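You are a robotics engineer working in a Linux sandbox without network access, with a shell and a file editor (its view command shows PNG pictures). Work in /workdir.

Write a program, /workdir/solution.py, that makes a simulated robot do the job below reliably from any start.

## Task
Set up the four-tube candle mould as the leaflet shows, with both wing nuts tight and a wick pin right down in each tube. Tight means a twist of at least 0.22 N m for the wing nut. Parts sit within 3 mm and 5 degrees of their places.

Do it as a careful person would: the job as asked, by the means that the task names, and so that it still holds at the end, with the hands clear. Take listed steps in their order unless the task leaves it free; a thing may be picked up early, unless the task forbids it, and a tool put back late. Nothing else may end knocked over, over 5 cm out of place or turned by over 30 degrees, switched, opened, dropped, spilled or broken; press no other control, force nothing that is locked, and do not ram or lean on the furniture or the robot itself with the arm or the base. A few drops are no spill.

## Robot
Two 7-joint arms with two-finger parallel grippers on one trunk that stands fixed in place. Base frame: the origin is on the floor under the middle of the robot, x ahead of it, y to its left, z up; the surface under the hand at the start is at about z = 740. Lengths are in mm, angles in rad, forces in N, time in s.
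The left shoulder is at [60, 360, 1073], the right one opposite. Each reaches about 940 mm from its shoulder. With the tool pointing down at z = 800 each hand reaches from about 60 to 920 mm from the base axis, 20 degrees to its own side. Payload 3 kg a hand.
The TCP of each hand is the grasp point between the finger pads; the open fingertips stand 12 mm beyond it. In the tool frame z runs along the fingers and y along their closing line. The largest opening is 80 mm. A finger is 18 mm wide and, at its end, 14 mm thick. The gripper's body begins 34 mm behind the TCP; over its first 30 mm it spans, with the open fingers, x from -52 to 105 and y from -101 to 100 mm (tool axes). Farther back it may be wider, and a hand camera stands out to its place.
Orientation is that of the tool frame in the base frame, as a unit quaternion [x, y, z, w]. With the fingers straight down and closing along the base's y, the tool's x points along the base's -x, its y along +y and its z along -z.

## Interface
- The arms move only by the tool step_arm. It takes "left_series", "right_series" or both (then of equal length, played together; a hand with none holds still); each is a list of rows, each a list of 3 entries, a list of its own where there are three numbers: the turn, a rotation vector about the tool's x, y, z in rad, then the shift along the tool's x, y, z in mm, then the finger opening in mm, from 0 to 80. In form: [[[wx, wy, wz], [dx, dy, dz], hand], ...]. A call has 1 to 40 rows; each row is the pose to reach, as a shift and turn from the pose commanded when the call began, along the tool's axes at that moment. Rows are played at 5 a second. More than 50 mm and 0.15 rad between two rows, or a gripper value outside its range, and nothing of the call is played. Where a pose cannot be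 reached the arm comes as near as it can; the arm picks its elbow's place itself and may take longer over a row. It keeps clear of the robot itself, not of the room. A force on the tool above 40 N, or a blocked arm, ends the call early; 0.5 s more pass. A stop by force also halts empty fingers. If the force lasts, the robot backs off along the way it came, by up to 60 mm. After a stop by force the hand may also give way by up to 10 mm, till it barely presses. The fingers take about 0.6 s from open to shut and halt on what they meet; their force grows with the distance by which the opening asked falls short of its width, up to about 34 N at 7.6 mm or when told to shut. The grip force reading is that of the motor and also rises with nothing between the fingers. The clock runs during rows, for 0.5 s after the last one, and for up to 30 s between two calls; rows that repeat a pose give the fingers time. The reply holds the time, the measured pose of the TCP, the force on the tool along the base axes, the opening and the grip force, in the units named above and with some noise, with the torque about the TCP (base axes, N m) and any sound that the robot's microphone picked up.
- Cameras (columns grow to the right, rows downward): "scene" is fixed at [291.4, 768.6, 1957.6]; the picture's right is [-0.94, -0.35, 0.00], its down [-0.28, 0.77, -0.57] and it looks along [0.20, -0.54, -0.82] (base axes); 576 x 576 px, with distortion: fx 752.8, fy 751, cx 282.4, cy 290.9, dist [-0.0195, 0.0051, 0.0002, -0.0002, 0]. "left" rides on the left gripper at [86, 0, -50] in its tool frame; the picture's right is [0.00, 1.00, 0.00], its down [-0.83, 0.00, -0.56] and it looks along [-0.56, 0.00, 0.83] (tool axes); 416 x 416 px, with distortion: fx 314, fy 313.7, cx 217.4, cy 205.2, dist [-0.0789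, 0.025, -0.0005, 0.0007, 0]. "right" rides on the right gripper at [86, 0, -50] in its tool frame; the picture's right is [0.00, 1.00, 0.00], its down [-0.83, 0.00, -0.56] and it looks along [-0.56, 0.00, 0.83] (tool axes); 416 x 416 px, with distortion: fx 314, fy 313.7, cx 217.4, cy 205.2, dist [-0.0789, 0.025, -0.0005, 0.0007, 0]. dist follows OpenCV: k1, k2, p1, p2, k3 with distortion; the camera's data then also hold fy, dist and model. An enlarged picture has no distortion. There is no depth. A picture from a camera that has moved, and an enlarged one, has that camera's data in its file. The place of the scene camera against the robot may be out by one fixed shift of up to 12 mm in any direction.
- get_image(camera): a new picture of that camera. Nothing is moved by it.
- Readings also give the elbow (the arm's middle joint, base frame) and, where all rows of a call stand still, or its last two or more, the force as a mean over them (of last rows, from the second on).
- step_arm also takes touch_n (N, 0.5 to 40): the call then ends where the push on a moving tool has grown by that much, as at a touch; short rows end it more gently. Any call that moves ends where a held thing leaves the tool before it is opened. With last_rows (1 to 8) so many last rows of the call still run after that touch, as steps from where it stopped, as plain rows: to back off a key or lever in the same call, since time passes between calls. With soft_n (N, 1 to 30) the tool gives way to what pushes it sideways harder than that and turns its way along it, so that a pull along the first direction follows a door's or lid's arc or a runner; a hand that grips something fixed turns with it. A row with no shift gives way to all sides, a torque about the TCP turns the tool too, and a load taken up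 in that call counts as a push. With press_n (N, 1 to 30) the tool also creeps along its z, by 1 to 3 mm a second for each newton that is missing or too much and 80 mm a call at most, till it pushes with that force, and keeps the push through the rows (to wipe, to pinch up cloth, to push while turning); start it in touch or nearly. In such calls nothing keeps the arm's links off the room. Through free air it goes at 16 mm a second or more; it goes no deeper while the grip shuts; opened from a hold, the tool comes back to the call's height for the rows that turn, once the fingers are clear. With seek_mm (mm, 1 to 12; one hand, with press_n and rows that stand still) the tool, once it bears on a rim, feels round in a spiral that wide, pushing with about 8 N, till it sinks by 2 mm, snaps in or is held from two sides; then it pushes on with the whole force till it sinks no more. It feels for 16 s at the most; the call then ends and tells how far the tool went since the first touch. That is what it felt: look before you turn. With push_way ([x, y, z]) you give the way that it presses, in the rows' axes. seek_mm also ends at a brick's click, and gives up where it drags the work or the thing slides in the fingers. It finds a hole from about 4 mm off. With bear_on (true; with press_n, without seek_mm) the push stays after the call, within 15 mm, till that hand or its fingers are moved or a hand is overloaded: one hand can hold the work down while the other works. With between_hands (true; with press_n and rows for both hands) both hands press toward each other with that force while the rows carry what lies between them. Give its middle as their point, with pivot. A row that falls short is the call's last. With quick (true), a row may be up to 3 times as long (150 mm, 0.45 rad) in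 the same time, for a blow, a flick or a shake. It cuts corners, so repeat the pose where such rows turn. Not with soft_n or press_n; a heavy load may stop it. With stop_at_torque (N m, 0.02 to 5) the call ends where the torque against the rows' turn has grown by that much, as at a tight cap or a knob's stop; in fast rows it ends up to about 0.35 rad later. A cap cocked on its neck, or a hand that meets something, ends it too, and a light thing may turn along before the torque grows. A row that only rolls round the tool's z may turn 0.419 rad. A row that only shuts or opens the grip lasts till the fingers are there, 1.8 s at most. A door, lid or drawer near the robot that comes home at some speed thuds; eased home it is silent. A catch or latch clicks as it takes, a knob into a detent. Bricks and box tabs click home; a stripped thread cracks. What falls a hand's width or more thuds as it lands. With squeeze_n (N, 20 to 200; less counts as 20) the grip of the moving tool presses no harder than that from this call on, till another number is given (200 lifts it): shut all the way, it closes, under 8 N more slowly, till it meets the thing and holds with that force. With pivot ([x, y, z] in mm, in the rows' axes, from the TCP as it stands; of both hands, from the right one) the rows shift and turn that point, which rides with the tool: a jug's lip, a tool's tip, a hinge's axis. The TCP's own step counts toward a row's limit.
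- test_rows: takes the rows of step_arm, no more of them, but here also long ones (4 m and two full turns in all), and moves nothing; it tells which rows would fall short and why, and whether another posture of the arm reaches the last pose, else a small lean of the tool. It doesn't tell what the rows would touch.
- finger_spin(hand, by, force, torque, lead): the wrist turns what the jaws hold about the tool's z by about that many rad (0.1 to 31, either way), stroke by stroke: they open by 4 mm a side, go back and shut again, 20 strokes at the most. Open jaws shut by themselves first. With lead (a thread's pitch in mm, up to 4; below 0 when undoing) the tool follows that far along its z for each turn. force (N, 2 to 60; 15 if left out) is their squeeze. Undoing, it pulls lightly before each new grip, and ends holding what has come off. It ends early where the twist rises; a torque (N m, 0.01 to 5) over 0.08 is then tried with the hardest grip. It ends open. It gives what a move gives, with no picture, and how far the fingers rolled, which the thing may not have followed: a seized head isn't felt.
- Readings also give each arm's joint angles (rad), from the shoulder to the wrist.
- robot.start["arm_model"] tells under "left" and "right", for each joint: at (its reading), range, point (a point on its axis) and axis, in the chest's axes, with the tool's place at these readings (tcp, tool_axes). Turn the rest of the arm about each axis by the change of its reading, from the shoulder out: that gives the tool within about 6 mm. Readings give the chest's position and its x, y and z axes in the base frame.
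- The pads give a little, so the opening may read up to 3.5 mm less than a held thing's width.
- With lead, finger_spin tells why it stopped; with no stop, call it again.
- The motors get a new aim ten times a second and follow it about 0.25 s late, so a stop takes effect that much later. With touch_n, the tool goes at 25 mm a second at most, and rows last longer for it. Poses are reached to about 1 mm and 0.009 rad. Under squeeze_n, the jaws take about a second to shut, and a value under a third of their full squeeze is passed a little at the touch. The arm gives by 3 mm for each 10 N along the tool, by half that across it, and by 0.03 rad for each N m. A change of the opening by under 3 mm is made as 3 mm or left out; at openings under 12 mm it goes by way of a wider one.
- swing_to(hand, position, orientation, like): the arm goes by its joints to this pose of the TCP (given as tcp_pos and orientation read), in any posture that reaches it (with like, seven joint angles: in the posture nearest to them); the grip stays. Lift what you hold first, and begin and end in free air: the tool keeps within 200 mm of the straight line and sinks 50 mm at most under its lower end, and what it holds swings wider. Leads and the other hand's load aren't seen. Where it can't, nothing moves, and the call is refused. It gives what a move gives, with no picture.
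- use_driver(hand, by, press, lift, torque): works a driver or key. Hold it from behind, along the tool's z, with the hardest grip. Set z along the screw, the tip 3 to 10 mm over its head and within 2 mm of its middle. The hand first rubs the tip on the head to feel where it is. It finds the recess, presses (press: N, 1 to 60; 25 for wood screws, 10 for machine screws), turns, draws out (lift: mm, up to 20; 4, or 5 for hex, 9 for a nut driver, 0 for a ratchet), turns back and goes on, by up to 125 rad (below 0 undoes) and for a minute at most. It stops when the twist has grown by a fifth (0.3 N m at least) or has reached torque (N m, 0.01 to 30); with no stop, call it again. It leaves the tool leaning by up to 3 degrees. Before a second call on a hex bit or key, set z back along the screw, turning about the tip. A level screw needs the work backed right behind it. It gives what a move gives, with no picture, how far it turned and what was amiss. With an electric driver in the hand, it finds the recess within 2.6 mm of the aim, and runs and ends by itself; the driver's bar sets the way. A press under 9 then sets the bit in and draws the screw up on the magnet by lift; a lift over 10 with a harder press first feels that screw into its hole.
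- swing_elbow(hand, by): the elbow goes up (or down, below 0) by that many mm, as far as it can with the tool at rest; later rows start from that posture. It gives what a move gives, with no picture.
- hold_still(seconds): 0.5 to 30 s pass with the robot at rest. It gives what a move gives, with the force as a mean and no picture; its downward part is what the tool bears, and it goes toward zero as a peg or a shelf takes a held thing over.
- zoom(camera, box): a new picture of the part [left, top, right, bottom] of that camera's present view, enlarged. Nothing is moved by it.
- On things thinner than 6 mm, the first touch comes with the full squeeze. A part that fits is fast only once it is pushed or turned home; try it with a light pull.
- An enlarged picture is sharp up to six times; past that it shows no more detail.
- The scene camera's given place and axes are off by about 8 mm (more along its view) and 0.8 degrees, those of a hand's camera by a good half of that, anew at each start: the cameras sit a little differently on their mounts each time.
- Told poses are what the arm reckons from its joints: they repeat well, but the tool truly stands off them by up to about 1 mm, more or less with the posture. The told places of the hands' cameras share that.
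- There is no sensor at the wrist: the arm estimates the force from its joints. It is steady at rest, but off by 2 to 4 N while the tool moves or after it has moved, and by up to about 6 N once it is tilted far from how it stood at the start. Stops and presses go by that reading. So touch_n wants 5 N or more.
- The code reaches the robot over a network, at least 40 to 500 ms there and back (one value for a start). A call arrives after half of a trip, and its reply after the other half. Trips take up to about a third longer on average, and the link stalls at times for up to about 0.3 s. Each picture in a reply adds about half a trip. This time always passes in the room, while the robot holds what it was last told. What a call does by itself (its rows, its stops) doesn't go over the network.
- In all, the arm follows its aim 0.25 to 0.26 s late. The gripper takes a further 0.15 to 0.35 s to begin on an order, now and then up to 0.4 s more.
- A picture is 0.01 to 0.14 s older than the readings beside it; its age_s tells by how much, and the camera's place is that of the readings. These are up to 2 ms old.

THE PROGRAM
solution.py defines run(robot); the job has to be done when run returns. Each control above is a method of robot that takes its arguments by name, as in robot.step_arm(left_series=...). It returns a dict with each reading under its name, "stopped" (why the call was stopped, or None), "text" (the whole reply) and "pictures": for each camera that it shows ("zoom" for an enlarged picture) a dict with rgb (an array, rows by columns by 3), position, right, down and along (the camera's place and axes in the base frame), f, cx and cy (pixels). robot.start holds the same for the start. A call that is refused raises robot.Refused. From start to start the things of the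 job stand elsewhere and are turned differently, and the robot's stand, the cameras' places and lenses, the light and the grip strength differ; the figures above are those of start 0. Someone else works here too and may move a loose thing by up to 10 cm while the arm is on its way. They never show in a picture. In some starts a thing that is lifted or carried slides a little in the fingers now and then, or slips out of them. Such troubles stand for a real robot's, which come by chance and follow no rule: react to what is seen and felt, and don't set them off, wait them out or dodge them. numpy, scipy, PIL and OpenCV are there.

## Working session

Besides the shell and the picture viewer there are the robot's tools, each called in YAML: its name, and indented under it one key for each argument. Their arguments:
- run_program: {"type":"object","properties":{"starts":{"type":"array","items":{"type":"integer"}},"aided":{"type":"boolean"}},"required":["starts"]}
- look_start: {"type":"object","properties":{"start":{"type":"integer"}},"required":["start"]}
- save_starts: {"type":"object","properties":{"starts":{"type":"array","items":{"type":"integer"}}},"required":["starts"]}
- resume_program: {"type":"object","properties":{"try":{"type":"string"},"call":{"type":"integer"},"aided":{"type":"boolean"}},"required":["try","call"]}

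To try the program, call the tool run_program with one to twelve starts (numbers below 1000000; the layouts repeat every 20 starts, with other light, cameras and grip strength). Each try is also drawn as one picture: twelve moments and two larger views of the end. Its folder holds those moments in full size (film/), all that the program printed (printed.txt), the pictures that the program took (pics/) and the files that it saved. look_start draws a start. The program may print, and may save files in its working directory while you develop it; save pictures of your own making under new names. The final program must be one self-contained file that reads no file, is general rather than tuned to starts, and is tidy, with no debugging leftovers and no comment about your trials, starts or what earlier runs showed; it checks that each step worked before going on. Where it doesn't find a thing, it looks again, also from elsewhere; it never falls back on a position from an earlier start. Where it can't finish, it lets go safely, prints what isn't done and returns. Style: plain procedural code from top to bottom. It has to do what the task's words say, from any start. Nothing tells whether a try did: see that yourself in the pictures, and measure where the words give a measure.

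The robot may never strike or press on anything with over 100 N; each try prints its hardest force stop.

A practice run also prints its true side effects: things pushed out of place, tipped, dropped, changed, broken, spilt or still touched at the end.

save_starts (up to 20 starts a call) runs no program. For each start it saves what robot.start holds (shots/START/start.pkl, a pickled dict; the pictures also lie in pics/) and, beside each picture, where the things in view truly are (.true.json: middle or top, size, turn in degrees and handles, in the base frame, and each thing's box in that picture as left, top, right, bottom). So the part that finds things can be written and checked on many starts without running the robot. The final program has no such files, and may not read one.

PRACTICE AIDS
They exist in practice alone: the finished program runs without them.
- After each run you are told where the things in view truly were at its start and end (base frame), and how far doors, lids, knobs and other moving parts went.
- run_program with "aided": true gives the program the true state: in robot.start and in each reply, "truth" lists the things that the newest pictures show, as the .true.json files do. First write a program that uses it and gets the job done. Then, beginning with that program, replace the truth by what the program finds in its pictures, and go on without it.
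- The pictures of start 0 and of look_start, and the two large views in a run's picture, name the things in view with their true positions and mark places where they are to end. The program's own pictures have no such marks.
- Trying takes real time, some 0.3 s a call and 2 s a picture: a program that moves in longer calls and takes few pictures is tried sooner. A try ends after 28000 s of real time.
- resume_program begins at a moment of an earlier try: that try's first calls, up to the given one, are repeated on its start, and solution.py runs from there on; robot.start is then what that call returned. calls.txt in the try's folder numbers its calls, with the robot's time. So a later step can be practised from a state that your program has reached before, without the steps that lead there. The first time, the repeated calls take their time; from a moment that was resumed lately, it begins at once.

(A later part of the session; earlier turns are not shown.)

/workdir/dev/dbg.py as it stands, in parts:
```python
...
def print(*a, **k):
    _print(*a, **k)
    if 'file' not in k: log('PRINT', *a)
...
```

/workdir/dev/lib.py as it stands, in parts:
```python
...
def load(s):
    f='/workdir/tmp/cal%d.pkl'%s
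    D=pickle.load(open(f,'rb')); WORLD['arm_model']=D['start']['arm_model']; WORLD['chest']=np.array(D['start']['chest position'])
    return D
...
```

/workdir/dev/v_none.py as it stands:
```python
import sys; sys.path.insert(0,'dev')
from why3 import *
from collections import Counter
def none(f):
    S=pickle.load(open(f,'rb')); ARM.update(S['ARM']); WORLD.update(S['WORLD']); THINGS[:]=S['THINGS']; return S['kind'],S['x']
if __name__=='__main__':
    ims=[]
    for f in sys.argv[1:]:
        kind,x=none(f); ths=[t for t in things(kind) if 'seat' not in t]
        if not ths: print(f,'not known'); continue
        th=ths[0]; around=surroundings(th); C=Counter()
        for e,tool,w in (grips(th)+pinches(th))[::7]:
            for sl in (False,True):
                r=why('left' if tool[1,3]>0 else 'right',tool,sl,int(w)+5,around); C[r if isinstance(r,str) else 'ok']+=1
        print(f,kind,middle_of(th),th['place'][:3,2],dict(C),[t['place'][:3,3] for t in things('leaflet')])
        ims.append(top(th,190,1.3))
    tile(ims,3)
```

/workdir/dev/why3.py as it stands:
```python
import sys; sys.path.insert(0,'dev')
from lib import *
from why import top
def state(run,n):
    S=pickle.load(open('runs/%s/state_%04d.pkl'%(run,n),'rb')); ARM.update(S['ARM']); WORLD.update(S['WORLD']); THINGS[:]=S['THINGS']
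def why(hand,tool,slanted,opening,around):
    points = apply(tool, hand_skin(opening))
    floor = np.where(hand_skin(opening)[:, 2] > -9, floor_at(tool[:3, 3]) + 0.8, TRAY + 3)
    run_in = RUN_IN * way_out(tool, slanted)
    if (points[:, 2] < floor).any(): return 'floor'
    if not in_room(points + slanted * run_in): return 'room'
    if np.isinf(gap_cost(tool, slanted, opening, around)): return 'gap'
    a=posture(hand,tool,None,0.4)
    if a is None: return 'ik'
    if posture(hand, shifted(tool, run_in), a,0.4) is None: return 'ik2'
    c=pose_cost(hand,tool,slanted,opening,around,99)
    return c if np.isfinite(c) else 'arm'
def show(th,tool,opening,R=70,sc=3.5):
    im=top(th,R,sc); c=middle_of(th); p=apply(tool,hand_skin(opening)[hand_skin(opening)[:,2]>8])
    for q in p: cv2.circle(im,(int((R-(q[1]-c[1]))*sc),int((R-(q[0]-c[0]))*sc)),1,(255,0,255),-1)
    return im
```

```bash
cd /workdir; cat runs/02[4-9]_*/log.txt runs/03*/log.txt | grep -E "TAKE pin .* to seat" | awk '{print $5,$7,$9}' | sort -k2 -n | awk '$2>2.5' | tr '\n' ';'; echo; cat layouts.txt | cut -c1-150 | head -30; python3 - <<'E'
import pickle
S=pickle.load(open('/workdir/runs/031_start132/noroute_0747.pkl','rb'))
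print(S['WORLD']['arm_model']['right']['range'])
E
```

```text
right 2.6 1;right 2.7 1;right 2.7 7;right 2.7 7;right 3.0 11;right 3.0 12;left 3.6 6;left 4.4 6;right 5.5 32;right 5.8 32;right 5.8 32;right 5.8 32;left 13.1 6;
=== start 0 [554.3, 299.8, 1000.7] [580.4, -225.0, 1012.7] [-0.1, -0.1, 1072.8] cam [ 291.4  768.6 1957.6] 753
   mould frame [576, 27, 821] [280.0, 85.0, 163.0] yaw -157.0 tilt 0 [740.0, 903.0] 
   mould tube [567, 380, 799] [34.0, 34.0, 110.0] yaw -89.0 tilt 0 [744.0, 854.0] 
   mould tube [569, 295, 799] [34.0, 34.0, 110.0] yaw -89.0 tilt 0 [744.0, 854.0] 
   mould tube [655, 418, 799] [34.0, 34.0, 110.0] yaw -22.0 tilt 0 [744.0, 854.0] 
   mould tube [659, 321, 799] [34.0, 34.0, 110.0] yaw 61.0 tilt 0 [744.0, 854.0] 
   pouring trough [555, -210, 756] [276.0, 56.0, 25.0] yaw 1.0 tilt 0 [744.0, 769.0] 
   spacer [592, -303, 752] [18.0, 18.0, 17.0] yaw -43.0 tilt 0 [744.0, 761.0] 
   spacer [676, -296, 752] [18.0, 18.0, 17.0] yaw 17.0 tilt 0 [744.0, 761.0] 
   tip former [427, 377, 759] [40.0, 40.0, 30.0] yaw -89.0 tilt 0 [744.0, 774.0] 
   tip former [429, 292, 759] [40.0, 40.0, 30.0] yaw -89.0 tilt 0 [744.0, 774.0] 
   tip former [509, 376, 759] [40.0, 40.0, 30.0] yaw -62.0 tilt 0 [744.0, 774.0] 
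   tip former [514, 305, 759] [40.0, 40.0, 30.0] yaw -4.0 tilt 0 [744.0, 774.0] 
   wick pin [500, -358, 826] [38.0, 13.0, 153.0] yaw -89.0 tilt 1 [749.0, 903.0] 
   wick pin [552, -357, 826] [38.0, 13.0, 153.0] yaw -89.0 tilt 1 [749.0, 903.0] 
   wick pin [603, -355, 826] [38.0, 13.0, 153.0] yaw -89.0 tilt 1 [749.0, 903.0] 
   wick pin [782, -234, 744] [38.0, 13.0, 153.0] yaw 38.0 tilt 88 [735.0, 754.0] 
=== start 1 [498.9, 259.6, 1026.6] [612.8, -202.5, 1016.6] [0.1, -0.1, 1073.1] cam [ 277.   295.5 1832.9] 528
   mould frame [603, 121, 821] [280.0, 85.0, 163.0] yaw 32.0 tilt 0 [740.0, 903.0] 
   mould tube [565, 405, 799] [34.0, 34.0, 110.0] yaw -137.0 tilt 0 [744.0, 854.0] 
   mould tube [569, 345, 799] [34.0, 34.0, 110.0] yaw -88.0 tilt 0 [744.0, 854.0] 
   mould tube [635, 433, 799] [34.0, 34.0, 110.0] yaw -88.0 tilt 0 [744.0, 854.0] 
   mould tube [639, 348, 799] [34.0, 34.0, 110.0] yaw -88.0 tilt 0 [744.0, 854.0] 
   pouring trough [556, -159, 756] [276.0, 56.0, 25.0] yaw 1.0 tilt 0 [744.0, 769.0] 
   spacer [578, -218, 752] [18.0, 18.0, 17.0] yaw 127.0 tilt 0 [744.0, 761.0] 
   spacer [625, -223, 752] [18.0, 18.0, 17.0] yaw 111.0 tilt 0 [744.0, 761.0] 
   tip former [425, 425, 759] [40.0, 40.0, 30.0] yaw -88.0 tilt 0 [744.0, 774.0] 
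   tip former [427, 299, 759] [40.0, 40.0, 30.0] yaw -109.0 tilt 0 [744.0, 774.0] 
   tip former [496, 483, 759] [40.0, 40.0, 30.0] yaw 69.0 tilt 0 [744.0, 774.0] 
   tip former [723, 425, 755] [40.0, 40.0, 30.0] yaw -159.0 tilt 0 [740.0, 770.0] 
[[-2.86234, 2.86234], [-1.72788, 1.72788], [-2.86234, 2.86234], [0.10472, 3.03687], [-2.86234, 2.86234], [-0.57596, 3.12414], [-3.64774, 2.07694]]
```

```bash
cd /workdir; export OMP_NUM_THREADS=1 OPENBLAS_NUM_THREADS=1; grep -n "" runs/031_start133/log.txt | sed -n '/right arm did not get/,$p' | grep -vE "swing_to|NO ROUTE|fit#" | cut -c1-200 | head -50; python3 dev/v_none.py runs/031_start133/none_0635.pkl; cat src/85_push.py
```

```text
365:[490 1048] PRINT Setback: the right arm did not get through (stopped (right hand): the held thing left the tool; the commanded pose is now the measured one)
366:[491 1050] hold_still r {'seconds': 1.5} pos [463.2 -83.5 808.6] F [0.8 0.  0.2] M [ 0.06  0.15 -0.08] open 0.0 | 
367:[491 1050]   let go nut [461.17 -94.12 790.42] F [0.8 0.  0.2]
373:[507 1074] search nut 1 []
378:[519 1102] search nut 1 []
385:[535 1136] search nut 1 []
399:[554 1181] search nut 1 []
408:[570 1213] search nut 1 []
421:[588 1255] search nut 1 []
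433:[605 1302] search nut 1 []
442:[622 1336] search nut 1 []
451:[635 1372] search nut 1 []
452:[635 1372] PRINT Setback: no nut can be brought to its seat
453:[636 1377] hold_still r {'seconds': 1.5} pos [ 330.4 -349.8 1330.6] F [0.3 0.9 1.2] M [ 0.09  0.1  -0.02] open 79.9 | 
463:[654 1405] search nut 1 []
468:[666 1430] search nut 1 []
475:[681 1459] search nut 1 []
489:[700 1503] search nut 1 []
497:[715 1533] search nut 1 []
510:[733 1579] search nut 1 []
522:[750 1627] search nut 1 []
531:[767 1661] search nut 1 []
540:[780 1695] search nut 1 []
541:[780 1695] PRINT Setback: no nut can be brought to its seat
542:[781 1699] hold_still r {'seconds': 1.5} pos [ 330.1 -349.9 1329.5] F [ 0.9 -0.6  3.1] M [0.14 0.21 0.  ] open 79.9 | 
552:[799 1727] search nut 1 []
557:[811 1753] search nut 1 []
564:[826 1783] search nut 1 []
578:[845 1821] search nut 1 []
587:[861 1852] search nut 1 []
600:[879 1896] search nut 1 []
612:[896 1949] search nut 1 []
621:[913 1986] search nut 1 []
630:[926 2024] search nut 1 []
631:[926 2024] PRINT Setback: no nut can be brought to its seat
632:[927 2028] hold_still r {'seconds': 1.5} pos [ 330.3 -350.4 1330.1] F [ 0.4 -0.2  3. ] M [0.01 0.33 0.1 ] open 79.9 | 
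642:[945 2057] search nut 1 []
647:[957 2084] search nut 1 []
654:[972 2116] search nut 1 [([451, -80, 749], 84)]
661:[982 2137] STUDY nut [445.47 -80.51 756.89] tilt 24 worth 0.62
662:[982 2137] TAKE nut right cost 25.8 lean 24 yaw 74  open 19 [442.85 -92.61 774.12] to rest [440.96 -36.36 760.61] tip 90
666:[988 2178] step_arm r {'touch_n': 8.0} pos [441.1 -91.5 774.7] F [-0.3 -0.6  1.7] M [0.34 0.07 0.1 ] open 19.0 | 
667:[989 2179]   shut 3.4
668:[990 2181]   width 3.4
672:[996 2194] step_arm r {'touch_n': 7.0} pos [462.6 -26.4 782. ] F [ 3.5 -0.1  2.6] M [ 0.23  0.34 -0.01] open 3.4 | stopped in row 19 (right hand): touch
673:[996 2194]   let go nut [440.24 -36.55 759.42] F [ 3.5 -0.1  2.6]
677:[1006 2206] STUDY nut [447.93 -25.95 754.75] tilt 8 worth 0.10
678:[1006 2206] PRINT Setback: the nut is not where it was thought to lie
679:[1006 2206] PRINT Stopped: too many setbacks with the nut
682:[1009 2240] PRINT Not done: nut at +125 mm, pin at -78 mm, pin at -26 mm, pin at +26 mm, pin at +78 mm
runs/031_start133/none_0635.pkl not known


# ---------------------------------------------------------------- pushing a part out of a tight spot

def ways_clear(part, around):
    """The directions and distances by which a part can slide over the floor to where there is room to grip it."""
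    (low, high), place = SHAPES[part["kind"]]["box"], part["place"]
    core = apply(place, (SHAPES[part["kind"]]["skin"] - low) * (1 - 7 / (high - low)) + low + 3.5)
    heights, table = relief(around["points"], 2, 0), table_area(part)
    holds = pinches(part)[:30] if part["kind"] == "trough" and not upright(part) else grips(part)
    for angle in heading(place[:3, 0 if abs(place[2, 2]) > 0.9 else 2]) + np.arange(0, 360, 15):
        way, roomy = rot_z(angle)[:, 0], 0
        for length in range(10, 300, 10):
            points = core + length * way
            if not (clear_of(heights, points) and in_room(points) and table.take(cells_of(points)).any()):
                break
            costs = (pose_cost(hand, shifted(tool, length * way), True, round(width) + 14, around, 12)
                     for _, tool, width in holds[::len(holds) // 60 * 2 + 1] for hand in HANDS)
            roomy = roomy + 1 if any(cost < 12 for cost in costs) else 0
            if roomy == 3:
                yield way, length
                break


def plan_push(part):
    """The hand, and the poses between which its shut fingers best push a part clear; None if they cannot."""
    around, all_round, best, bound = surroundings(part), surroundings(), None, 60.0
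    points = skin_of(part)
    middle, floor = points.mean(0), floor_at(points.mean(0))
    levels = {floor + 1.5, max(points[:, 2].max() - 14, floor + 1.5), max(points[:, 2].max() - 8, floor + 1.5)}
    for way, length in ways_clear(part, around):
        rear = ((points - middle) @ way)[np.abs((points - middle) @ np.cross(UP, way)) < 14].min()
        for hand, yaw, pitch, gap, aside, level in product(HANDS, range(0, 360, 30), PITCHES + (42,), (14, 20, 33),
                                                           (0, 6, -6), levels):
            tips = pose(middle + (rear - gap) * way + aside * np.cross(UP, way), tool_down(heading(way) + yaw, pitch))
            start = shifted(tips, (level + 9 * abs(tips[2, 0]) - middle[2]) * UP) @ pose([0, 0, -12])
            tools = [shifted(start, shift * way) for shift in np.linspace(0, length + gap - 12, 5)]
            cost = length / 20 + abs(wrap(yaw, 90)) / 6 + abs(aside) + (level - floor) / 6
            cost += 12 * max(-start[:3, 2] @ way, 0)
            for tool, near in zip(tools, [all_round] + [around] * 4):
                cost += pose_cost(hand, tool, True, 0, near, 3 * (bound - cost)) / 3
            if cost < bound:
                best, bound = (hand, tools[0], tools[-1]), cost
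    return best


def push_clear(robot, part):
    """Push a part to where it can be gripped, and tell whether there was a way to try."""
    plan = plan_push(part)
    if plan:
        hand, start, end = plan
        run_in = RUN_IN * way_out(start, True)
        travel(robot, hand, shifted(start, run_in), 0)
        creep(robot, hand, start, stride=4.0, touch=8.0)
        if is_at(hand, start, 3):
            creep(robot, hand, end, stride=3.0)
        back = shifted(ARM[hand]["pose"], 3 * unit((start - end)[:3, 3]))
        go(robot, hand, back, shifted(back, run_in), stride=10.0)
    return bool(plan)


def make_room(robot, kind):
    """Push one of the loose parts of a kind clear, if that can be, and have them all looked for anew."""
    parts = [part for part in things(kind) if "seat" not in part]
    pushed = any(push_clear(robot, part) for part in parts)
    for part in parts:
        forget(part)
    raise Trouble(("a %s had to be pushed clear" if pushed else "no %s can be brought to its seat") % kind)Traceback (most recent call last):
  File "/workdir/dev/v_none.py", line 17, in <module>
    tile(ims,3)
    ~~~~^^^^^^^
  File "/workdir/dev/lib.py", line 11, in tile
    h=max(i.shape[0] for i in ims); w=max(i.shape[1] for i in ims); rows=(len(ims)+cols-1)//cols
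ValueError: max() iterable argument is empty
```

View /workdir/runs/031_start133/film.png

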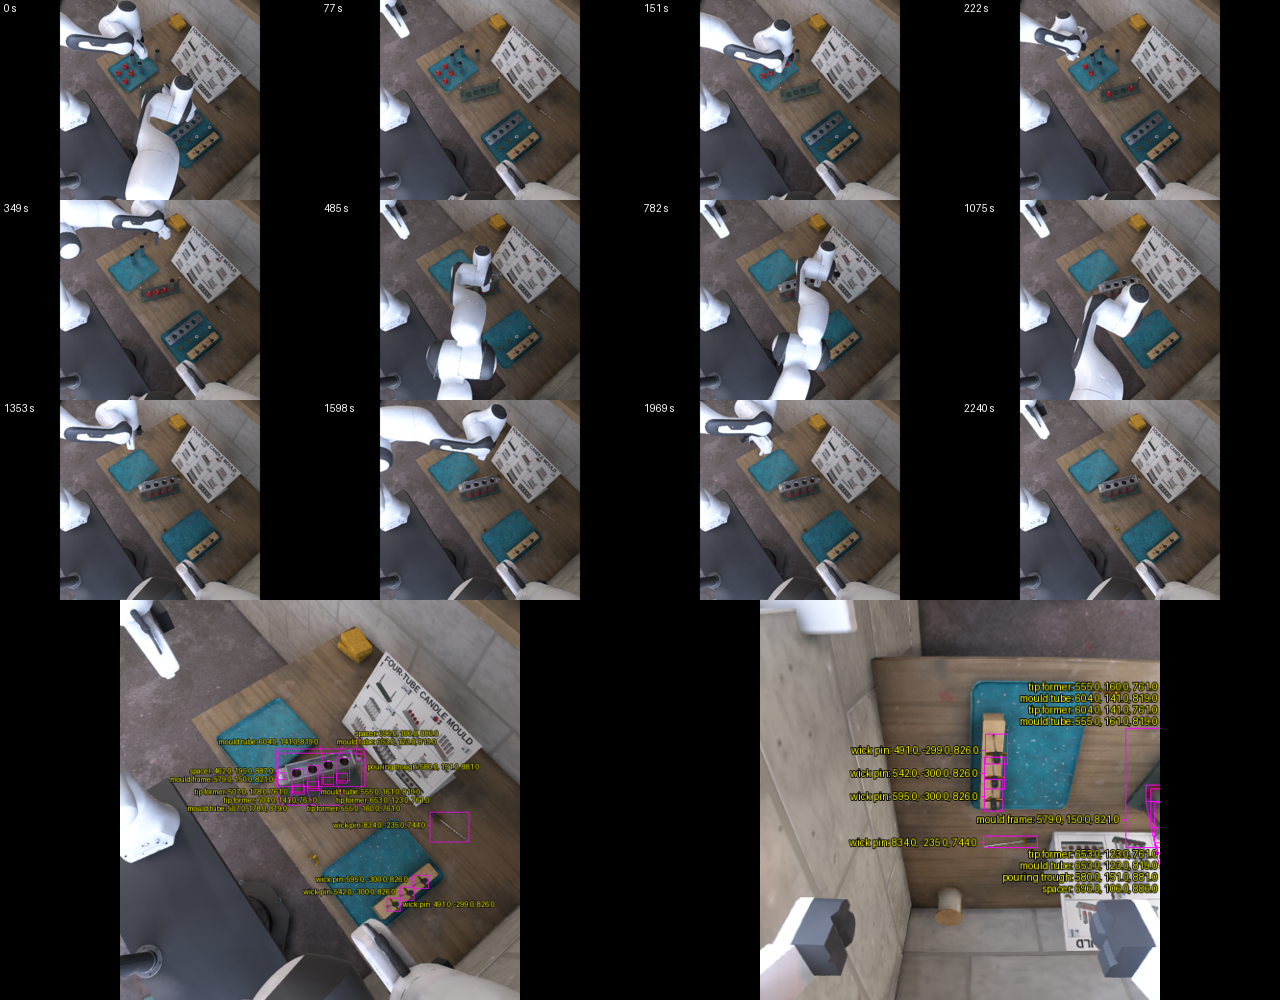

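```bash
cd /workdir; export OMP_NUM_THREADS=1 OPENBLAS_NUM_THREADS=1; cat src/45_search.py; cat dev/lib.py; cat dev/mk_find.py; cat dev/t_find.py
```

```text
# ---------------------------------------------------------------- finding things

def rest(height, tip, yaws, slack, cue=(-999, 999)):
    """One way to lie on the table: the origin's height, the turn about x, the yaws to try, how far such a guess
    may be off, and between which of its own heights the thing is best told."""
    return {"place": pose([0, 0, height], turn([1, 0, 0], tip)), "yaws": yaws, "slack": slack, "cue": cue}


FLOOR = (TABLE + TRAY) / 2
ROUND, HALF, FULL = [0], range(0, 180, 3), range(0, 360, 15)
RESTS = {
    "frame": [rest(TABLE, 0, HALF, (2, 2, 0.5, 0, 0, 2), (0, 15))],
    "leaflet": [rest(TABLE, 0, range(-30, 31, 2), (3, 6, 0.5, 0, 0, 1.5), (0, 22))],
    "left tray": [rest(TABLE, 0, HALF, (2, 2, 0.3, 0, 0, 2))],
    "right tray": [rest(TABLE, 0, HALF, (2, 2, 0.3, 0, 0, 2))],
    "block": [rest(TRAY, 0, HALF, (2, 2, 1, 0, 0, 2))],
    "trough": [rest(FLOOR, 0, HALF, (2, 2, 2, 0, 0, 2)), rest(FLOOR + 8, 0, HALF, (3, 3, 5, 9, 9, 2)),
               rest(FLOOR + 28, 90, range(0, 360, 3), (3, 3, 3, 3, 3, 2))],
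    "former": [rest(FLOOR, 0, ROUND, (2, 2, 2, 0, 0, 0)), rest(FLOOR + 20, 90, FULL, (2, 2, 2, 0, 0, 8)),
               rest(FLOOR + 26.4, 121, FULL, (2, 2, 2, 3, 3, 8)), rest(FLOOR + 30, 180, ROUND, (2, 2, 2, 0, 0, 0))],
    "tube": [rest(FLOOR, 0, ROUND, (2, 2, 2, 0, 0, 0)), rest(FLOOR + 17, 90, HALF, (3, 3, 2, 2, 2, 3))],
    "spacer": [rest(FLOOR, 0, ROUND, (2, 2, 2, 0, 0, 0)), rest(FLOOR + 9, 90, range(0, 180, 20), (2, 2, 2, 0, 0, 10))],
    "nut": [rest(FLOOR, 0, range(0, 180, 15), (2, 2, 2, 0, 0, 8)), rest(FLOOR + 8, 90, FULL, (2, 2, 2, 6, 6, 8))],
    "pin": [rest(TRAY + 129, 0, range(0, 180, 15), (2, 2, 3, 1.5, 1.5, 8), (-5, 99)),
            rest(TABLE + 9, 90, range(0, 360, 10), (2, 2, 3, 7, 7, 5), (-50, 99)),
            rest(TABLE + 17, 90, range(0, 360, 10), (2, 2, 3, 7, 7, 5), (-50, 99)),
            rest(TABLE + 154, 0, range(0, 180, 15), (2, 2, 4, 4, 4, 8), (-5, 99))],
}


def under_leaflet(points):
    for leaflet in things("leaflet"):
        x, y, _ = np.moveaxis(apply(np.linalg.inv(leaflet["place"]), points), -1, 0)
        return (x > -5) & (np.abs(y) < 205)
    return np.zeros(points.shape[:-1], bool)


def table_map(views, middle, half):
    """A chart of a part of the table, whose layers are made from the views as they are needed."""
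    xs, ys = (centre + np.arange(-reach, reach + 1.0, 2.0) for centre, reach in zip(middle, half))
    hidden = under_leaflet(np.stack(np.broadcast_arrays(xs, ys[:, None], 0), -1))
    return {"views": views, "xs": xs, "ys": ys, "open": ~hidden, "layers": {}}


def layer(chart, height, colour):
    """What the views agree on at one height: a colour's sureness, or for None the edges."""
    if (height, colour) not in chart["layers"]:
        total, count = 0.0, 1.0
        for view in chart["views"]:
            image = colour_map(view, colour) if colour else view["rgb"]
            flat, seen = flattened(view, cv2.GaussianBlur(image, (0, 0), 0.5), chart["xs"], chart["ys"], height)
            if seen.any():
                seen = cv2.erode(seen.astype(np.float32), np.ones((3, 3)))[..., None]
                total = total + seen * (flat[..., None] if colour else edge_map(flat, 0.6, 1.0))
                count = count + seen
        blank = np.zeros((len(chart["ys"]), len(chart["xs"]), 1 if colour else 2), np.float32)
        chart["layers"][height, colour] = blank + total / count
    return chart["layers"][height, colour]


def cues(kind, resting):
    """Marks by which a resting thing is told from above: colour, points, their weight and, on edges, directions."""
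    thing, (low, high) = {"kind": kind, "place": resting["place"]}, resting["cue"]
    eyes = [middle_of(thing) + 600 * UP + 120 * rot_z(yaw)[0] for yaw in (45, 135, 225, 315)]

    def plain(points_by_eye):
        heights = apply(np.linalg.inv(thing["place"]), points_by_eye[0])[:, 2]
        sights = sum(unhidden(points, eye, [thing]) for points, eye in zip(points_by_eye, eyes))
        return (sights >= 3) & (heights >= low) & (heights <= high)

    points, ways = edges_of(thing, np.mean(eyes, 0))
    kept = plain([edges_of(thing, eye)[0] for eye in eyes]) & (np.abs(ways[:, 2]) < 0.7)
    marks = [(None, points[kept], 1 / kept.sum(), ways[kept])]
    colours = set(SHAPES[kind]["colours"]) - {"any"}
    for colour in sorted(colours):
        points = skin_of(thing)[SHAPES[kind]["colours"] == colour]
        points = points[plain([points] * len(eyes))]
        marks.append((colour, points, 1 / len(colours) / len(points), None))
    return marks


def hints(chart, kind, resting):
    """The things resting in this way that the chart looks most like, each with a measure of that likeness."""
    marks = cues(kind, resting)
    best = np.full((len(chart["ys"]), len(chart["xs"])), -9.0)
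    best_yaw = np.zeros(best.shape)
    for yaw in resting["yaws"]:
        edges, colours = np.zeros((2,) + best.shape, np.float32)
        for colour, points, weight, ways in marks:
            cells = np.rint(points @ rot_z(yaw).T / [2, 2, 8 if colour else 4]).astype(int)
            values = np.ones((len(points), 1)) if colour else edge_codes((ways @ rot_z(yaw).T)[:, :2])
            half = np.abs(cells[:, :2]).max()
            for level in np.unique(cells[:, 2]):
                here = cells[:, 2] == level
                field = layer(chart, level * (8 if colour else 4), colour)
                for channel in range(values.shape[1]):
                    kernel = np.zeros((2 * half + 1, 2 * half + 1), np.float32)
                    np.add.at(kernel, (cells[here, 1] + half, cells[here, 0] + half), weight * values[here, channel])
                    total = colours if colour else edges
                    total += cv2.filter2D(field[..., channel], -1, kernel, borderType=cv2.BORDER_CONSTANT)
        score = edges * colours * chart["open"]
        best_yaw[score > best] = yaw
        best = np.maximum(best, score)
    rows, columns = np.nonzero(best == cv2.dilate(best, np.ones((11, 11))))
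    order = np.argsort(-best[rows, columns])[:25]
    for row, column in zip(rows[order], columns[order]):
        place = pose([chart["xs"][column], chart["ys"][row], 0], rot_z(best_yaw[row, column])) @ resting["place"]
        yield best[row, column], {"kind": kind, "place": place, "slack": resting["slack"]}


def best_views(views, thing, count):
    """Those views that show most of a thing, and from nearest."""
    points = skin_of(thing)[::20]
    worth = [in_sight(view, project(view, points)).mean() / np.linalg.norm(view["camera"][:3, 3] - points.mean(0))
             for view in views]
    return [views[k] for k in np.argsort(worth)[::-1][:count] if worth[k] > 0]


def overlap(thing, other):
    """Whether two things would take up the same room."""
    points = apply(np.linalg.inv(other["place"]), skin_of(thing)[::3])
    low, high = SHAPES[other["kind"]]["box"]
    if thing["kind"] == other["kind"]:
        return np.linalg.norm(skin_of(thing).mean(0) - skin_of(other).mean(0)) < 0.8 * (high - low).min() + 6
    points = points[((points > low) & (points < high)).all(1)]
    sunk = solid_at(SHAPES[other["kind"]]["pieces"], points + 2.5 * UP)
    return sunk.sum() > 0.02 * len(SHAPES[thing["kind"]]["skin"])


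def depth_of(thing):
    """How far a thing, leaving aside a pin's thin rod, would reach into the table or tray under it."""
    points = skin_of(thing)[SHAPES[thing["kind"]]["colours"] != "any"]
    return floor_at(points.mean(0)) - points[:, 2].min()


def possible(thing):
    """Whether there is room for a thing at the place where it seems to be."""
    if thing["kind"] not in HOLDS:
        return True
    others = [other for other in THINGS if other is not thing and (thing["kind"], other["kind"]) != ("pin", "block")]
    hidden = under_leaflet(skin_of(thing)).mean() > 0.4
    return depth_of(thing) < 5 and not hidden and not any(overlap(thing, other) for other in others)


def settle(thing):
    """Put a part that seems to be just over or in the floor right on it."""
    if thing["kind"] in HOLDS and abs(depth_of(thing)) < 4:
        thing["place"] = shifted(thing["place"], depth_of(thing) * UP)


def search(chart, kind, count):
    """Add up to so many things of a kind that the chart shows to the known ones, and return them."""
    likely, chosen = [], []
    for resting in RESTS[kind]:
        hinted = [each for k, each in enumerate(hints(chart, kind, resting)) if k <= count or possible(each[1])]
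        for hint, thing in hinted[:count + 4]:
            views = best_views(chart["views"], thing, 5)
            fit(thing, views, resting["slack"])
            edges = support(thing, views)
            settle(thing)
            if possible(thing) and edges > 0.4 and colour_share(thing, views) > (0.24 if edges < 0.75 else 0.1):
                likely.append((hint * edges, edges, thing))
        chosen = []
        for _, edges, thing in sorted(likely, key=lambda entry: -entry[0]):
            if len(chosen) < count and not any(overlap(thing, other) for _, other in chosen):
                chosen.append((edges, thing))
        if len(chosen) == count and min(edges for edges, _ in chosen) > 0.53:
            break
    THINGS.extend(thing for _, thing in chosen)
    return [thing for _, thing in chosen]
import sys,glob,pickle,time
import numpy as np,cv2
np.set_printoptions(precision=2,suppress=True,linewidth=200)
for _f in sorted(glob.glob('/workdir/src/*.py')): exec(compile(open(_f).read(),_f,'exec'))
def load(s):
    f='/workdir/tmp/cal%d.pkl'%s
    D=pickle.load(open(f,'rb')); WORLD['arm_model']=D['start']['arm_model']; WORLD['chest']=np.array(D['start']['chest position'])
    return D
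def tile(ims,cols,out='/workdir/tmp/a.png',scale=1):
    if scale!=1: ims=[cv2.resize(np.ascontiguousarray(i),None,fx=scale,fy=scale,interpolation=cv2.INTER_AREA if scale<1 else cv2.INTER_CUBIC) for i in ims]
    h=max(i.shape[0] for i in ims); w=max(i.shape[1] for i in ims); rows=(len(ims)+cols-1)//cols
    M=np.zeros((h*rows,w*cols,3),np.uint8)
    for j,i in enumerate(ims):
        if i.ndim==2: i=np.dstack([i]*3)
        M[(j//cols)*h:(j//cols)*h+i.shape[0],(j%cols)*w:(j%cols)*w+i.shape[1]]=i
    cv2.imwrite(out,M[...,::-1])
from scipy.ndimage import map_coordinates,maximum_filter
from scipy.optimize import minimize
def _escore(v,P,T,s=0.8):
    u=project(v,P); t=unit(project(v,P+T*0.1)-u); n=t[...,::-1]*[1,-1]
    if ('g',s) not in v: v['g',s]=cv2.GaussianBlur(v['rgb'].astype(np.float32),(0,0),s)
    im=v['g',s]; S=lambda u:np.stack([map_coordinates(im[...,k],[u[...,1],u[...,0]],order=1,mode='nearest') for k in range(3)],-1)
    return np.sqrt(np.linalg.norm(S(u+n*.7)-S(u-n*.7),axis=-1)+1)*((u>1)&(u<414)).all(-1)
def circ(x,y,z,r,n=90):
    a=np.arange(n)*2*np.pi/n
    return np.c_[x+r*np.cos(a),y+r*np.sin(a),z+0*a],np.c_[-np.sin(a),np.cos(a),0*a]
def fitc(cs,p0,ss=(3,0.8)):
    p=np.array(p0,float)
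    for s in ss:
        f=lambda p:-sum(_escore(c,*circ(*p),s).mean() for c in cs)
        p=minimize(f,p,method='Nelder-Mead',options=dict(initial_simplex=p+np.r_[np.zeros((1,4)),np.eye(4)*0.3],xatol=.01)).x
    return p,-f(p)/len(cs)
def scanrz(cs,x,y,rs,zs,k=6):
    M=np.array([[np.mean([_escore(c,*circ(x,y,z,r,60)).mean() for c in cs]) for r in rs] for z in zs])
    I=np.argwhere(M==maximum_filter(M,5)); I=sorted(I,key=lambda i:-M[tuple(i)])[:k]
    for i,j in I: print('   z %.2f r %.2f score %.2f'%(zs[i],rs[j],M[i,j]))
def tri(cs,us):
    A=np.zeros((3,3));b=np.zeros(3)
    for c,u in zip(cs,us):
        d=rays(c,u)[0]; M=np.eye(3)-np.outer(d,d); A+=M; b+=M@c['camera'][:3,3]
    return np.linalg.solve(A,b)
def onz(v,u,z):
    d=rays(v,u); e=v['camera'][:3,3]; return e+d*((z-e[2])/d[:,2:])
def draw(v,items,scale=1,col=(255,255,0)):
    im=cv2.resize(v['rgb'],None,fx=scale,fy=scale,interpolation=cv2.INTER_CUBIC)
    for t in items:
        _,u,_=outline_in(v,t)
        for p in np.rint((u+.5)*scale-.5).astype(int): im[max(p[1],0):p[1]+1,max(p[0],0):p[0]+1]=col
    return im
NAMES={'mould frame':'frame','tip former':'former','mould tube':'tube','pouring trough':'trough','spacer':'spacer','wing nut':'nut','wick pin':'pin'}
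def oldviews(tag):
    L=pickle.load(open('/workdir/runs/005_start4/geo4.pkl','rb')); ARM['right'].update(pose=pose([0,0,5000]),opening=80)
    return [mounted(view_of('right',c),np.r_[-4.819,-1.052,10.381,3.082,1.263,0.514]) for c in L if c['tag']==tag and c['hand']=='right' and 'dist' not in c]
UPPER_ARM_UPRIGHT = np.array([0.0, 0.0, 0.0, 2.15, 0.0, 0.99, 0.0])
import sys,re,json,os; sys.path.insert(0,'dev')
from lib import *
for run in sorted(glob.glob('runs/%s_start*'%sys.argv[1])):
    if not os.path.exists(run+'/log.txt') or not glob.glob(run+'/state_*'): continue
    L=open(run+'/log.txt').read().split('\n')
    if any('RESTORED' in l for l in L): continue
    calls=[int(l.split()[0]) for l in open(run+'/calls.txt') if 'get_image' in l]
    pics=sorted([f for f in glob.glob(run+'/pics/*.png') if 'zoom' not in f and '/000_' not in f],key=lambda f:int(os.path.basename(f).split('_')[0]))
    if len(calls)!=len(pics): print(run,'count',len(calls),len(pics)); 
    S=pickle.load(open(sorted(glob.glob(run+'/state_*'))[0],'rb')); ARM.update(S['ARM']); last=None; prev=24; cnt=0
    for l in L:
        m=re.match(r'\[(\d+) \d+\]\s+fit#(\d+)',l)
        if m: last=int(m[2])
        m=re.match(r'\[(\d+) \d+\] search (\w+) (\d) (.*)',l)
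        if m and int(m[1])>26 and last and (cnt<14 or m[2]=="trough" and cnt<20):
            n=int(m[1]); views=[]
            if n!=prev: lo,prev=prev,n
            for c,f in list(zip(calls,pics)):
                if lo<c<=n:
                    h='left' if 'left' in f else 'right'; J=json.load(open(f[:-3]+'json')); J['rgb']=cv2.imread(f)[...,::-1].copy(); v=view_of(h,J); lens=ARM[h]['lens']
                    v['tool']=v['told']@np.linalg.inv(lens['told'])@lens['tool']; v['opening']=80; views.append(mounted(v,ARM[h]['mount']))
            fp='%s/fits/%03d.pkl'%(run,last)
            if not views or not os.path.exists(fp): continue
            F=pickle.load(open(fp,'rb')); c=views[0]['camera']; spot=(c[:3,3]+c[:3,2]*(TRAY-c[2,3])/c[2,2])[:2]
            T=[t for t in F['THINGS'] if not (t is F['me'] and t['kind']==m[2] and 'seat' not in t)]
            if m[2]=='frame': T=[t for t in T if t['kind']!='frame']
            pickle.dump(dict(views=views[-4:],THINGS=T,kind=m[2],count=int(m[3]),was=m[4],spot=spot,WORLD=S['WORLD']),open('tmp/find/%s_%04d_%s.pkl'%(run[5:].replace('start',''),n,m[2]),'wb')); cnt+=1
import sys,os; sys.path.insert(0,'dev')
from lib import *
from multiprocessing import Pool
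cv2.setNumThreads(1)
def case(f):
    D=pickle.load(open(f,'rb')); WORLD.update(D['WORLD']); THINGS[:]=D['THINGS']
    chart=table_map(D['views'],D['spot'],(230,230)); THINGS[:]=[t for t in THINGS if not has_gone(t,D['views'])]; return D,chart
def one(f):
    D,chart=case(f); t0=time.time(); R=search(chart,D['kind'],D['count']); o=[]
    for t in R:
        v=best_views(D['views'],t,5); o.append('%s ^%d y%d e%.2f c%.2f'%(np.round(middle_of(t)).astype(int),np.degrees(np.arccos(t['place'][2,2]*.99999)),heading(t['place'][:3,2]),support(t,v),colour_share(t,v)))
    return '%s %.0fs was %s now %s'%(os.path.basename(f)[:-4],time.time()-t0,D['was'],' | '.join(o))
if __name__=='__main__':
    with Pool(2) as p:
        for r in p.imap(one,[f for a in sys.argv[1:] for f in sorted(glob.glob('tmp/find/*%s*'%a))]): print(r,flush=True)
```

```bash
cd /workdir; cat src/40_sight.py; grep -n "" runs/031_start133/log.txt | sed -n '355,380p;654,682p' | cut -c1-200
```

```text
# ---------------------------------------------------------------- seeing things

# Each colour's span of log(red / green), of log(blue / green) and of log(brightness / the picture's usual one).
COLOURS = {"red": ((0.45, 9), (-0.25, 9), (-9, 9)), "green": ((-0.36, -0.03), (-0.13, 0.11), (-9, 0.4)),
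           "brass": ((0.0, 0.5), (-9, -0.36), (-9, 9)), "wood": ((0.04, 0.3), (-0.42, -0.12), (0.2, 9)),
           "dark": ((-0.2, 0.14), (0.0, 0.28), (-9, 0.0)), "white": ((-0.16, 0.12), (-0.1, 0.17), (0.3, 9)),
           "grey": ((-0.17, 0.11), (-0.05, 0.22), (-0.3, 9)), "teal": ((-9, -0.38), (-0.1, 9), (-9, 9)),
           "steel": ((-0.6, 0.2), (-0.08, 0.3), (-9, 9))}


def things(*kinds):
    return [thing for thing in THINGS if thing["kind"] in kinds]


def middle_of(thing):
    return apply(thing["place"], SHAPES[thing["kind"]]["box"].mean(0))


def skin_of(thing):
    return apply(thing["place"], SHAPES[thing["kind"]]["skin"])


def carry_parts(thing):
    """The parts that sit in a thing, if it is the frame, moved along to where that is."""
    parts = [part for part in THINGS if "seat" in part and thing["kind"] == "frame"]
    for part in parts:
        part["place"] = thing["place"] @ part["seat"]
    return parts


def unhidden(points, eye, screens):
    """Which points an eye sees past the given things."""
    steps = np.r_[0.7:30:1.0, 30:220:2.5]
    ways, seen = unit(eye - points), np.ones(len(points), bool)
    for screen in screens:
        low, high = SHAPES[screen["kind"]]["box"]
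        near = np.linalg.norm(np.cross(middle_of(screen) - points, ways), axis=1) < np.linalg.norm(high - low) / 2
        samples = apply(np.linalg.inv(screen["place"]), points[near, None] + ways[near, None] * steps[:, None])
        solid = ((samples > low) & (samples < high)).all(-1)
        solid[solid] = solid_at(SHAPES[screen["kind"]]["pieces"], samples[solid])
        seen[near] &= ~solid.any(1)
    return seen


def edges_of(thing, eye):
    """Points on a thing's edges and outline as an eye would have them, and the directions there."""
    form, place = SHAPES[thing["kind"]], thing["place"]
    curves = [piece_edges(piece, form["spacing"], apply(np.linalg.inv(place), eye)) for piece in form["pieces"]]
    points, ways = (np.concatenate(column) for column in zip(*curves))
    return apply(place, points), ways @ place[:3, :3].T


def shown(view, thing, points):
    """Which of a thing's points a view shows; a view with a focus shows only what is near that."""
    seen = in_sight(view, project(view, points))
    if "focus" in view:
        seen &= np.linalg.norm(points - view["focus"], axis=1) < view["reach"]
    screens = [thing] + [other for other in THINGS if other is not thing]
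    seen[seen] = unhidden(points[seen], view["camera"][:3, 3], screens)
    return seen


def edge_map(image, blur, power):
    """Edge strength at each pixel as a vector at twice the gradient's angle; power 1 levels all strong edges."""
    smooth = cv2.GaussianBlur(image.astype(np.float32), (0, 0), blur)
    gx, gy = cv2.Scharr(smooth, cv2.CV_32F, 1, 0), cv2.Scharr(smooth, cv2.CV_32F, 0, 1)
    xx, yy, xy = (gx * gx).sum(-1), (gy * gy).sum(-1), (gx * gy).sum(-1)
    grain = 4 * np.percentile(np.append((xx + yy)[xx + yy > 0], np.float32(1)), 35)
    return np.stack([xx - yy, 2 * xy], -1) / grain / ((xx + yy) / grain + 1)[..., None] ** power


def edge_codes(ways):
    """What edge_map gives on an edge that runs along each of these flat directions."""
    x, y = np.moveaxis(unit(ways), -1, 0)
    return np.stack([y * y - x * x, -2 * x * y], -1)


def colour_map(view, colour):
    """How surely each pixel has a colour, from 0 to 1."""
    red, green, blue = np.moveaxis(np.log(cv2.GaussianBlur(view["rgb"].astype(np.float32), (0, 0), 0.7) + 4), -1, 0)
    light = np.logaddexp(np.logaddexp(red, green), blue)
    sureness = np.ones_like(red)
    for value, (low, high), soft in zip((red - green, blue - green, light - np.median(light)), COLOURS[colour],
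                                        (0.06, 0.06, 0.2)):
        sureness *= np.clip(np.minimum(value - low, high - value) / soft + 0.5, 0, 1)
    return sureness


def look_up(image, pixels):
    """An image's values at rows of pixels."""
    return cv2.remap(image, pixels.astype(np.float32), None, cv2.INTER_LINEAR)


def outline_in(view, thing):
    """The points on a thing's edges that a view shows, with their pixels and edge codes."""
    curves = [edges_of(part, view["camera"][:3, 3]) for part in [thing] + carry_parts(thing)]
    points, ways = (np.concatenate(column) for column in zip(*curves))
    seen = shown(view, thing, points)
    pixels = project(view, points[seen])
    return points[seen], pixels, edge_codes(project(view, points[seen] + 0.1 * ways[seen]) - pixels)


def nudge(step, pivot):
    """The motion by a shift in mm and a turn in degrees, both given in the frame of the pivot."""
    return pivot @ pose(step[:3], turn(step[3:], 1.0)) @ np.linalg.inv(pivot)


def fit(thing, views, slack, pivot=None):
    """Move a thing's place a little, till its edges lie on those in the pictures.

    slack is how far it is likely to be off along and round the pivot's axes, by default level ones at its middle.
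    """
    random = np.random.default_rng(0)
    pivot = pose(skin_of(thing).mean(0)) if pivot is None else pivot
    slack, start = np.array(slack, float), thing["place"]
    mean = np.zeros(6)
    for share, runs in ((1.0, 2), (0.45, 3), (0.08, 1)):
        base, terms = mean, []
        for view in views:
            points, pixels, codes = outline_in(view, thing)
            if len(points) > 8:
                slopes = np.stack([project(view, apply(nudge(0.1 * step, pivot), points)) - pixels
                                   for step in np.eye(6)]) / 0.1
                reach = share * np.sqrt(((slack[:, None, None] * slopes) ** 2).sum(0).mean())
                kept = slice(None, None, len(points) * len(views) // 1200 + 1)
                terms.append((edge_map(view["rgb"], np.clip(reach / 5, 0.9, 3.5), 0.85), pixels[kept], codes[kept],
                              slopes[:, kept]))
        if not terms:
            return

        def merit(trials):
            total = sum(np.einsum("tpc,pc->t", look_up(edges, pixels + np.tensordot(trials - base, slopes, 1)), codes)
                        for edges, pixels, codes, slopes in terms)
            return np.log(np.maximum(total, 1e-3)) - 0.004 * ((trials / (slack + 1e-9)) ** 2).sum(1)

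        ends = [base]
        for _ in range(runs):
            mean, spread = base, np.diag(share * slack)
            for _ in range(7):
                trials = mean + random.normal(size=(250, 6)) @ spread
                best = trials[np.argsort(-merit(trials))[:20]]
                spread = np.linalg.qr((best - 0.5 * best[0] - 0.5 * best.mean(0)) / np.sqrt(20), mode="r")
                mean = 0.5 * best[0] + 0.5 * best.mean(0)
            ends.append(mean)
        mean = ends[np.argmax(merit(np.array(ends)))]
        thing["place"] = nudge(mean, pivot) @ start


def matches(thing, views, blur):
    """How well the pictures bear out each visible point on a thing's edges, from -1 to 1."""
    values = [np.zeros(5)]
    for view in views:
        _, pixels, codes = outline_in(view, thing)
        if len(pixels):
            values.append((look_up(edge_map(view["rgb"], blur, 1.0), pixels[None])[0] * codes).sum(-1))
    return np.concatenate(values)


def support(thing, views):
    """How well the pictures bear out a thing where it is thought to be, from 0 to 1."""
    return matches(thing, views, 0.9).mean()


def fit_spin(pin, views, span):
    """Turn a pin about its own axis, by up to a span of degrees, till its crossbar is where the pictures have it."""
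    guess, merits = pin["place"], {}
    for angle in range(-span, span + 1, 3):
        pin["place"] = guess @ pose([0, 0, 0], rot_z(angle))
        merits[angle] = (matches(pin, views, 1.5) - 0.4).sum() - 0.05 * abs(angle)
    pin["place"] = guess @ pose([0, 0, 0], rot_z(max(merits, key=merits.get)))
    fit(pin, views, (0.5, 0.5, 0.5, 0.3, 0.3, 2), pin["place"])


def colour_share(thing, views):
    """How much of a thing's visible surface has its colour in the pictures."""
    colours, shares = SHAPES[thing["kind"]]["colours"], []
    for colour in set(colours) - {"any"}:
        skin = skin_of(thing)[colours == colour]
        skin, values = skin[::len(skin) // 200 + 1], [np.zeros(1)]
        for view in views:
            pixels = project(view, skin[shown(view, thing, skin)])
            if len(pixels):
                values.append(look_up(colour_map(view, colour), pixels[None])[0])
        shares.append(np.concatenate(values).mean())
    return np.mean(shares)
355:[480 1026]   fit#109 nut  [ 0. -0. -0.] [ 0. -0.  0.] sup 0.82 at [ 518.4  -212.96  753.23]
356:[480 1026] STUDY nut [ 514.18 -202.42  753.14] tilt 90 worth 0.82
357:[480 1026] TAKE nut right cost 9.1 lean 45 yaw 112  open 55 [ 511.1  -194.73  759.73] to rest [518.   -35.4  742.46] tip 18
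358:[482 1033] swing_to r {'hand': 'right'} pos [ 510.7 -194.6  815.9] F [ 0.6 -3.   0. ] M [ 0.17  0.52 -0.07] open 55.1 | 
359:[484 1034]   fit#110 nut  [-0.82  2.39 -1.01] [0.36 0.46 0.7 ] sup 0.76 at [ 517.72 -210.52  752.11]
360:[485 1038] step_arm r {'touch_n': 8.0} pos [ 510.4 -192.1  759.8] F [ 0.8 -0.3 -0.9] M [ 0.14  0.41 -0.15] open 55.1 | 
361:[486 1040] step_arm r {'touch_n': 6.0} pos [ 510.6 -191.8  758.9] F [ 0.1 -0.6 -1.7] M [ 0.06  0.21 -0.22] open 55.1 | stopped in row 6 (right hand): touch
362:[487 1042]   shut 40.1
363:[488 1044]   width 40.1
364:[490 1048] swing_to r {'hand': 'right'} pos [463.2 -83.4 808.7] F [0.8 0.1 0. ] M [ 0.06  0.15 -0.08] open 0.0 | stopped (right hand): the held thing left the tool; the commanded pose is now the m
365:[490 1048] PRINT Setback: the right arm did not get through (stopped (right hand): the held thing left the tool; the commanded pose is now the measured one)
366:[491 1050] hold_still r {'seconds': 1.5} pos [463.2 -83.5 808.6] F [0.8 0.  0.2] M [ 0.06  0.15 -0.08] open 0.0 | 
367:[491 1050]   let go nut [461.17 -94.12 790.42] F [0.8 0.  0.2]
368:[495 1057] swing_to r {'hand': 'right'} pos [481.3 -80.5 951.9] F [0.3 0.1 1.2] M [ 0.08 -0.01  0.01] open 79.9 | 
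369:[496 1059] swing_to r {'hand': 'right'} pos [ 467.4  -86.5 1076.4] F [0.4 0.4 1. ] M [ 0.11  0.   -0.06] open 79.9 | 
370:[499 1063] swing_to r {'hand': 'right'} pos [ 437.2 -150.1 1070.1] F [ 1.8 -0.5  0.8] M [ 0.24  0.35 -0.22] open 79.9 | 
371:[502 1067] swing_to r {'hand': 'right'} pos [ 471.3  -97.5 1076.3] F [-0.6 -2.6 -1.1] M [ 0.33  0.15 -0.03] open 79.9 | 
372:[505 1073] swing_to r {'hand': 'right'} pos [ 421.9  -30.2 1069.9] F [-0.4  0.9  1. ] M [ 0.   -0.06 -0.03] open 79.9 | 
373:[507 1074] search nut 1 []
374:[508 1087] swing_to r {'hand': 'right'} pos [ 457.2  -90.  1076.7] F [0.4 0.4 0.3] M [-0.08  0.04 -0.27] open 79.9 | 
375:[511 1091] swing_to r {'hand': 'right'} pos [ 427.1 -153.9 1069.9] F [ 1.3  0.  -1.1] M [ 0.06  0.38 -0.24] open 79.9 | 
376:[514 1094] swing_to r {'hand': 'right'} pos [ 460.6 -102.4 1076.3] F [-0.9 -0.8  0.9] M [ 0.12  0.19 -0.09] open 79.9 | 
377:[517 1101] swing_to r {'hand': 'right'} pos [ 411.5  -34.3 1069.4] F [0.9 1.  1.1] M [ 0.13  0.31 -0.06] open 79.9 | 
378:[519 1102] search nut 1 []
379:[520 1114] swing_to r {'hand': 'right'} pos [ 426.2 -193.5 1215.2] F [1.1 0.8 1.7] M [-0.02  0.25 -0.14] open 79.9 | 
380:[521 1116] swing_to r {'hand': 'right'} pos [ 330.  -350.2 1330.2] F [0.3 0.7 1.1] M [ 0.15  0.11 -0.05] open 79.9 | 
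654:[972 2116] search nut 1 [([451, -80, 749], 84)]
655:[973 2125] swing_to l {'hand': 'left'} pos [ 416.   220.9 1210.7] F [-0.9 -2.1 -2. ] M [ 0.24 -0.21  0.02] open 79.6 | 
656:[974 2127] swing_to l {'hand': 'left'} pos [ 330.   350.  1330.5] F [-1.5 -1.4 -0.9] M [ 0.26 -0.27  0.05] open 79.6 | 
657:[976 2130] swing_to r {'hand': 'right'} pos [ 456.7 -222.9 1191.4] F [-1.   0.2  3.4] M [ 0.01 -0.06  0.03] open 79.9 | 
658:[977 2132] swing_to r {'hand': 'right'} pos [467.9 -79.5 986.9] F [3.6 1.3 2.6] M [0.06 0.26 0.03] open 79.9 | 
659:[980 2136] swing_to r {'hand': 'right'} pos [ 437.6 -115.5  984.8] F [ 0.9 -0.2  0.8] M [ 0.12  0.31 -0.02] open 79.9 | 
660:[982 2137]   fit#111 nut  [ 0.  0. -0.] [-0. -0.  0.] sup 0.63 at [443.44 -84.71 746.54]
661:[982 2137] STUDY nut [445.47 -80.51 756.89] tilt 24 worth 0.62
662:[982 2137] TAKE nut right cost 25.8 lean 24 yaw 74  open 19 [442.85 -92.61 774.12] to rest [440.96 -36.36 760.61] tip 90
663:[984 2171] swing_to r {'hand': 'right'} pos [431.6 -25.7 903.9] F [0.5 0.7 3.5] M [-0.01  0.12  0.2 ] open 19.0 | 
664:[985 2173] swing_to r {'hand': 'right'} pos [442.8 -92.4 808.9] F [-0.2 -0.3  3.4] M [0.15 0.32 0.19] open 19.0 | 
665:[987 2175]   fit#112 nut  [-1.64  0.86 -2.05] [-0.78  1.04 -0.33] sup 0.64 at [441.66 -83.94 744.56]
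666:[988 2178] step_arm r {'touch_n': 8.0} pos [441.1 -91.5 774.7] F [-0.3 -0.6  1.7] M [0.34 0.07 0.1 ] open 19.0 | 
667:[989 2179]   shut 3.4
668:[990 2181]   width 3.4
669:[992 2185] swing_to r {'hand': 'right'} pos [447.4  36.7 818.7] F [-1.6  1.2  2.4] M [ 0.04 -0.04  0.09] open 3.4 | 
670:[993 2187] swing_to r {'hand': 'right'} pos [461.9 -27.7 813.6] F [3.6 0.4 1.5] M [ 0.14  0.32 -0.13] open 3.4 | 
671:[995 2188]   fit#113 nut held [0.31 0.46 2.84] [ 3.32 -5.11 -1.69] sup 0.77 at [439.54 -38.05 791.12]
672:[996 2194] step_arm r {'touch_n': 7.0} pos [462.6 -26.4 782. ] F [ 3.5 -0.1  2.6] M [ 0.23  0.34 -0.01] open 3.4 | stopped in row 19 (right hand): touch
673:[996 2194]   let go nut [440.24 -36.55 759.42] F [ 3.5 -0.1  2.6]
674:[1001 2201] swing_to r {'hand': 'right'} pos [467.1 -29.8 987.4] F [1.4 2.1 1.7] M [-0.06 -0.01  0.07] open 79.9 | 
675:[1004 2205] swing_to r {'hand': 'right'} pos [437.  -66.5 984.7] F [-0.6  1.4 -0.3] M [ 0.01  0.1  -0.13] open 79.9 | 
676:[1006 2206]   fit#114 nut  [-0.  0. -0.] [-0.  0. -0.] sup 0.10 at [448.99 -24.68 743.52]
677:[1006 2206] STUDY nut [447.93 -25.95 754.75] tilt 8 worth 0.10
678:[1006 2206] PRINT Setback: the nut is not where it was thought to lie
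679:[1006 2206] PRINT Stopped: too many setbacks with the nut
680:[1007 2237] swing_to r {'hand': 'right'} pos [ 451.7 -222.7 1182.2] F [0.7 0.8 0.8] M [ 0.12  0.33 -0.02] open 79.9 | 
681:[1008 2238] swing_to r {'hand': 'right'} pos [ 329.5 -350.3 1330. ] F [ 1.  -0.9  0.2] M [ 0.37  0.32 -0.01] open 79.9 | 
682:[1009 2240] PRINT Not done: nut at +125 mm, pin at -78 mm, pin at -26 mm, pin at +26 mm, pin at +78 mm
```

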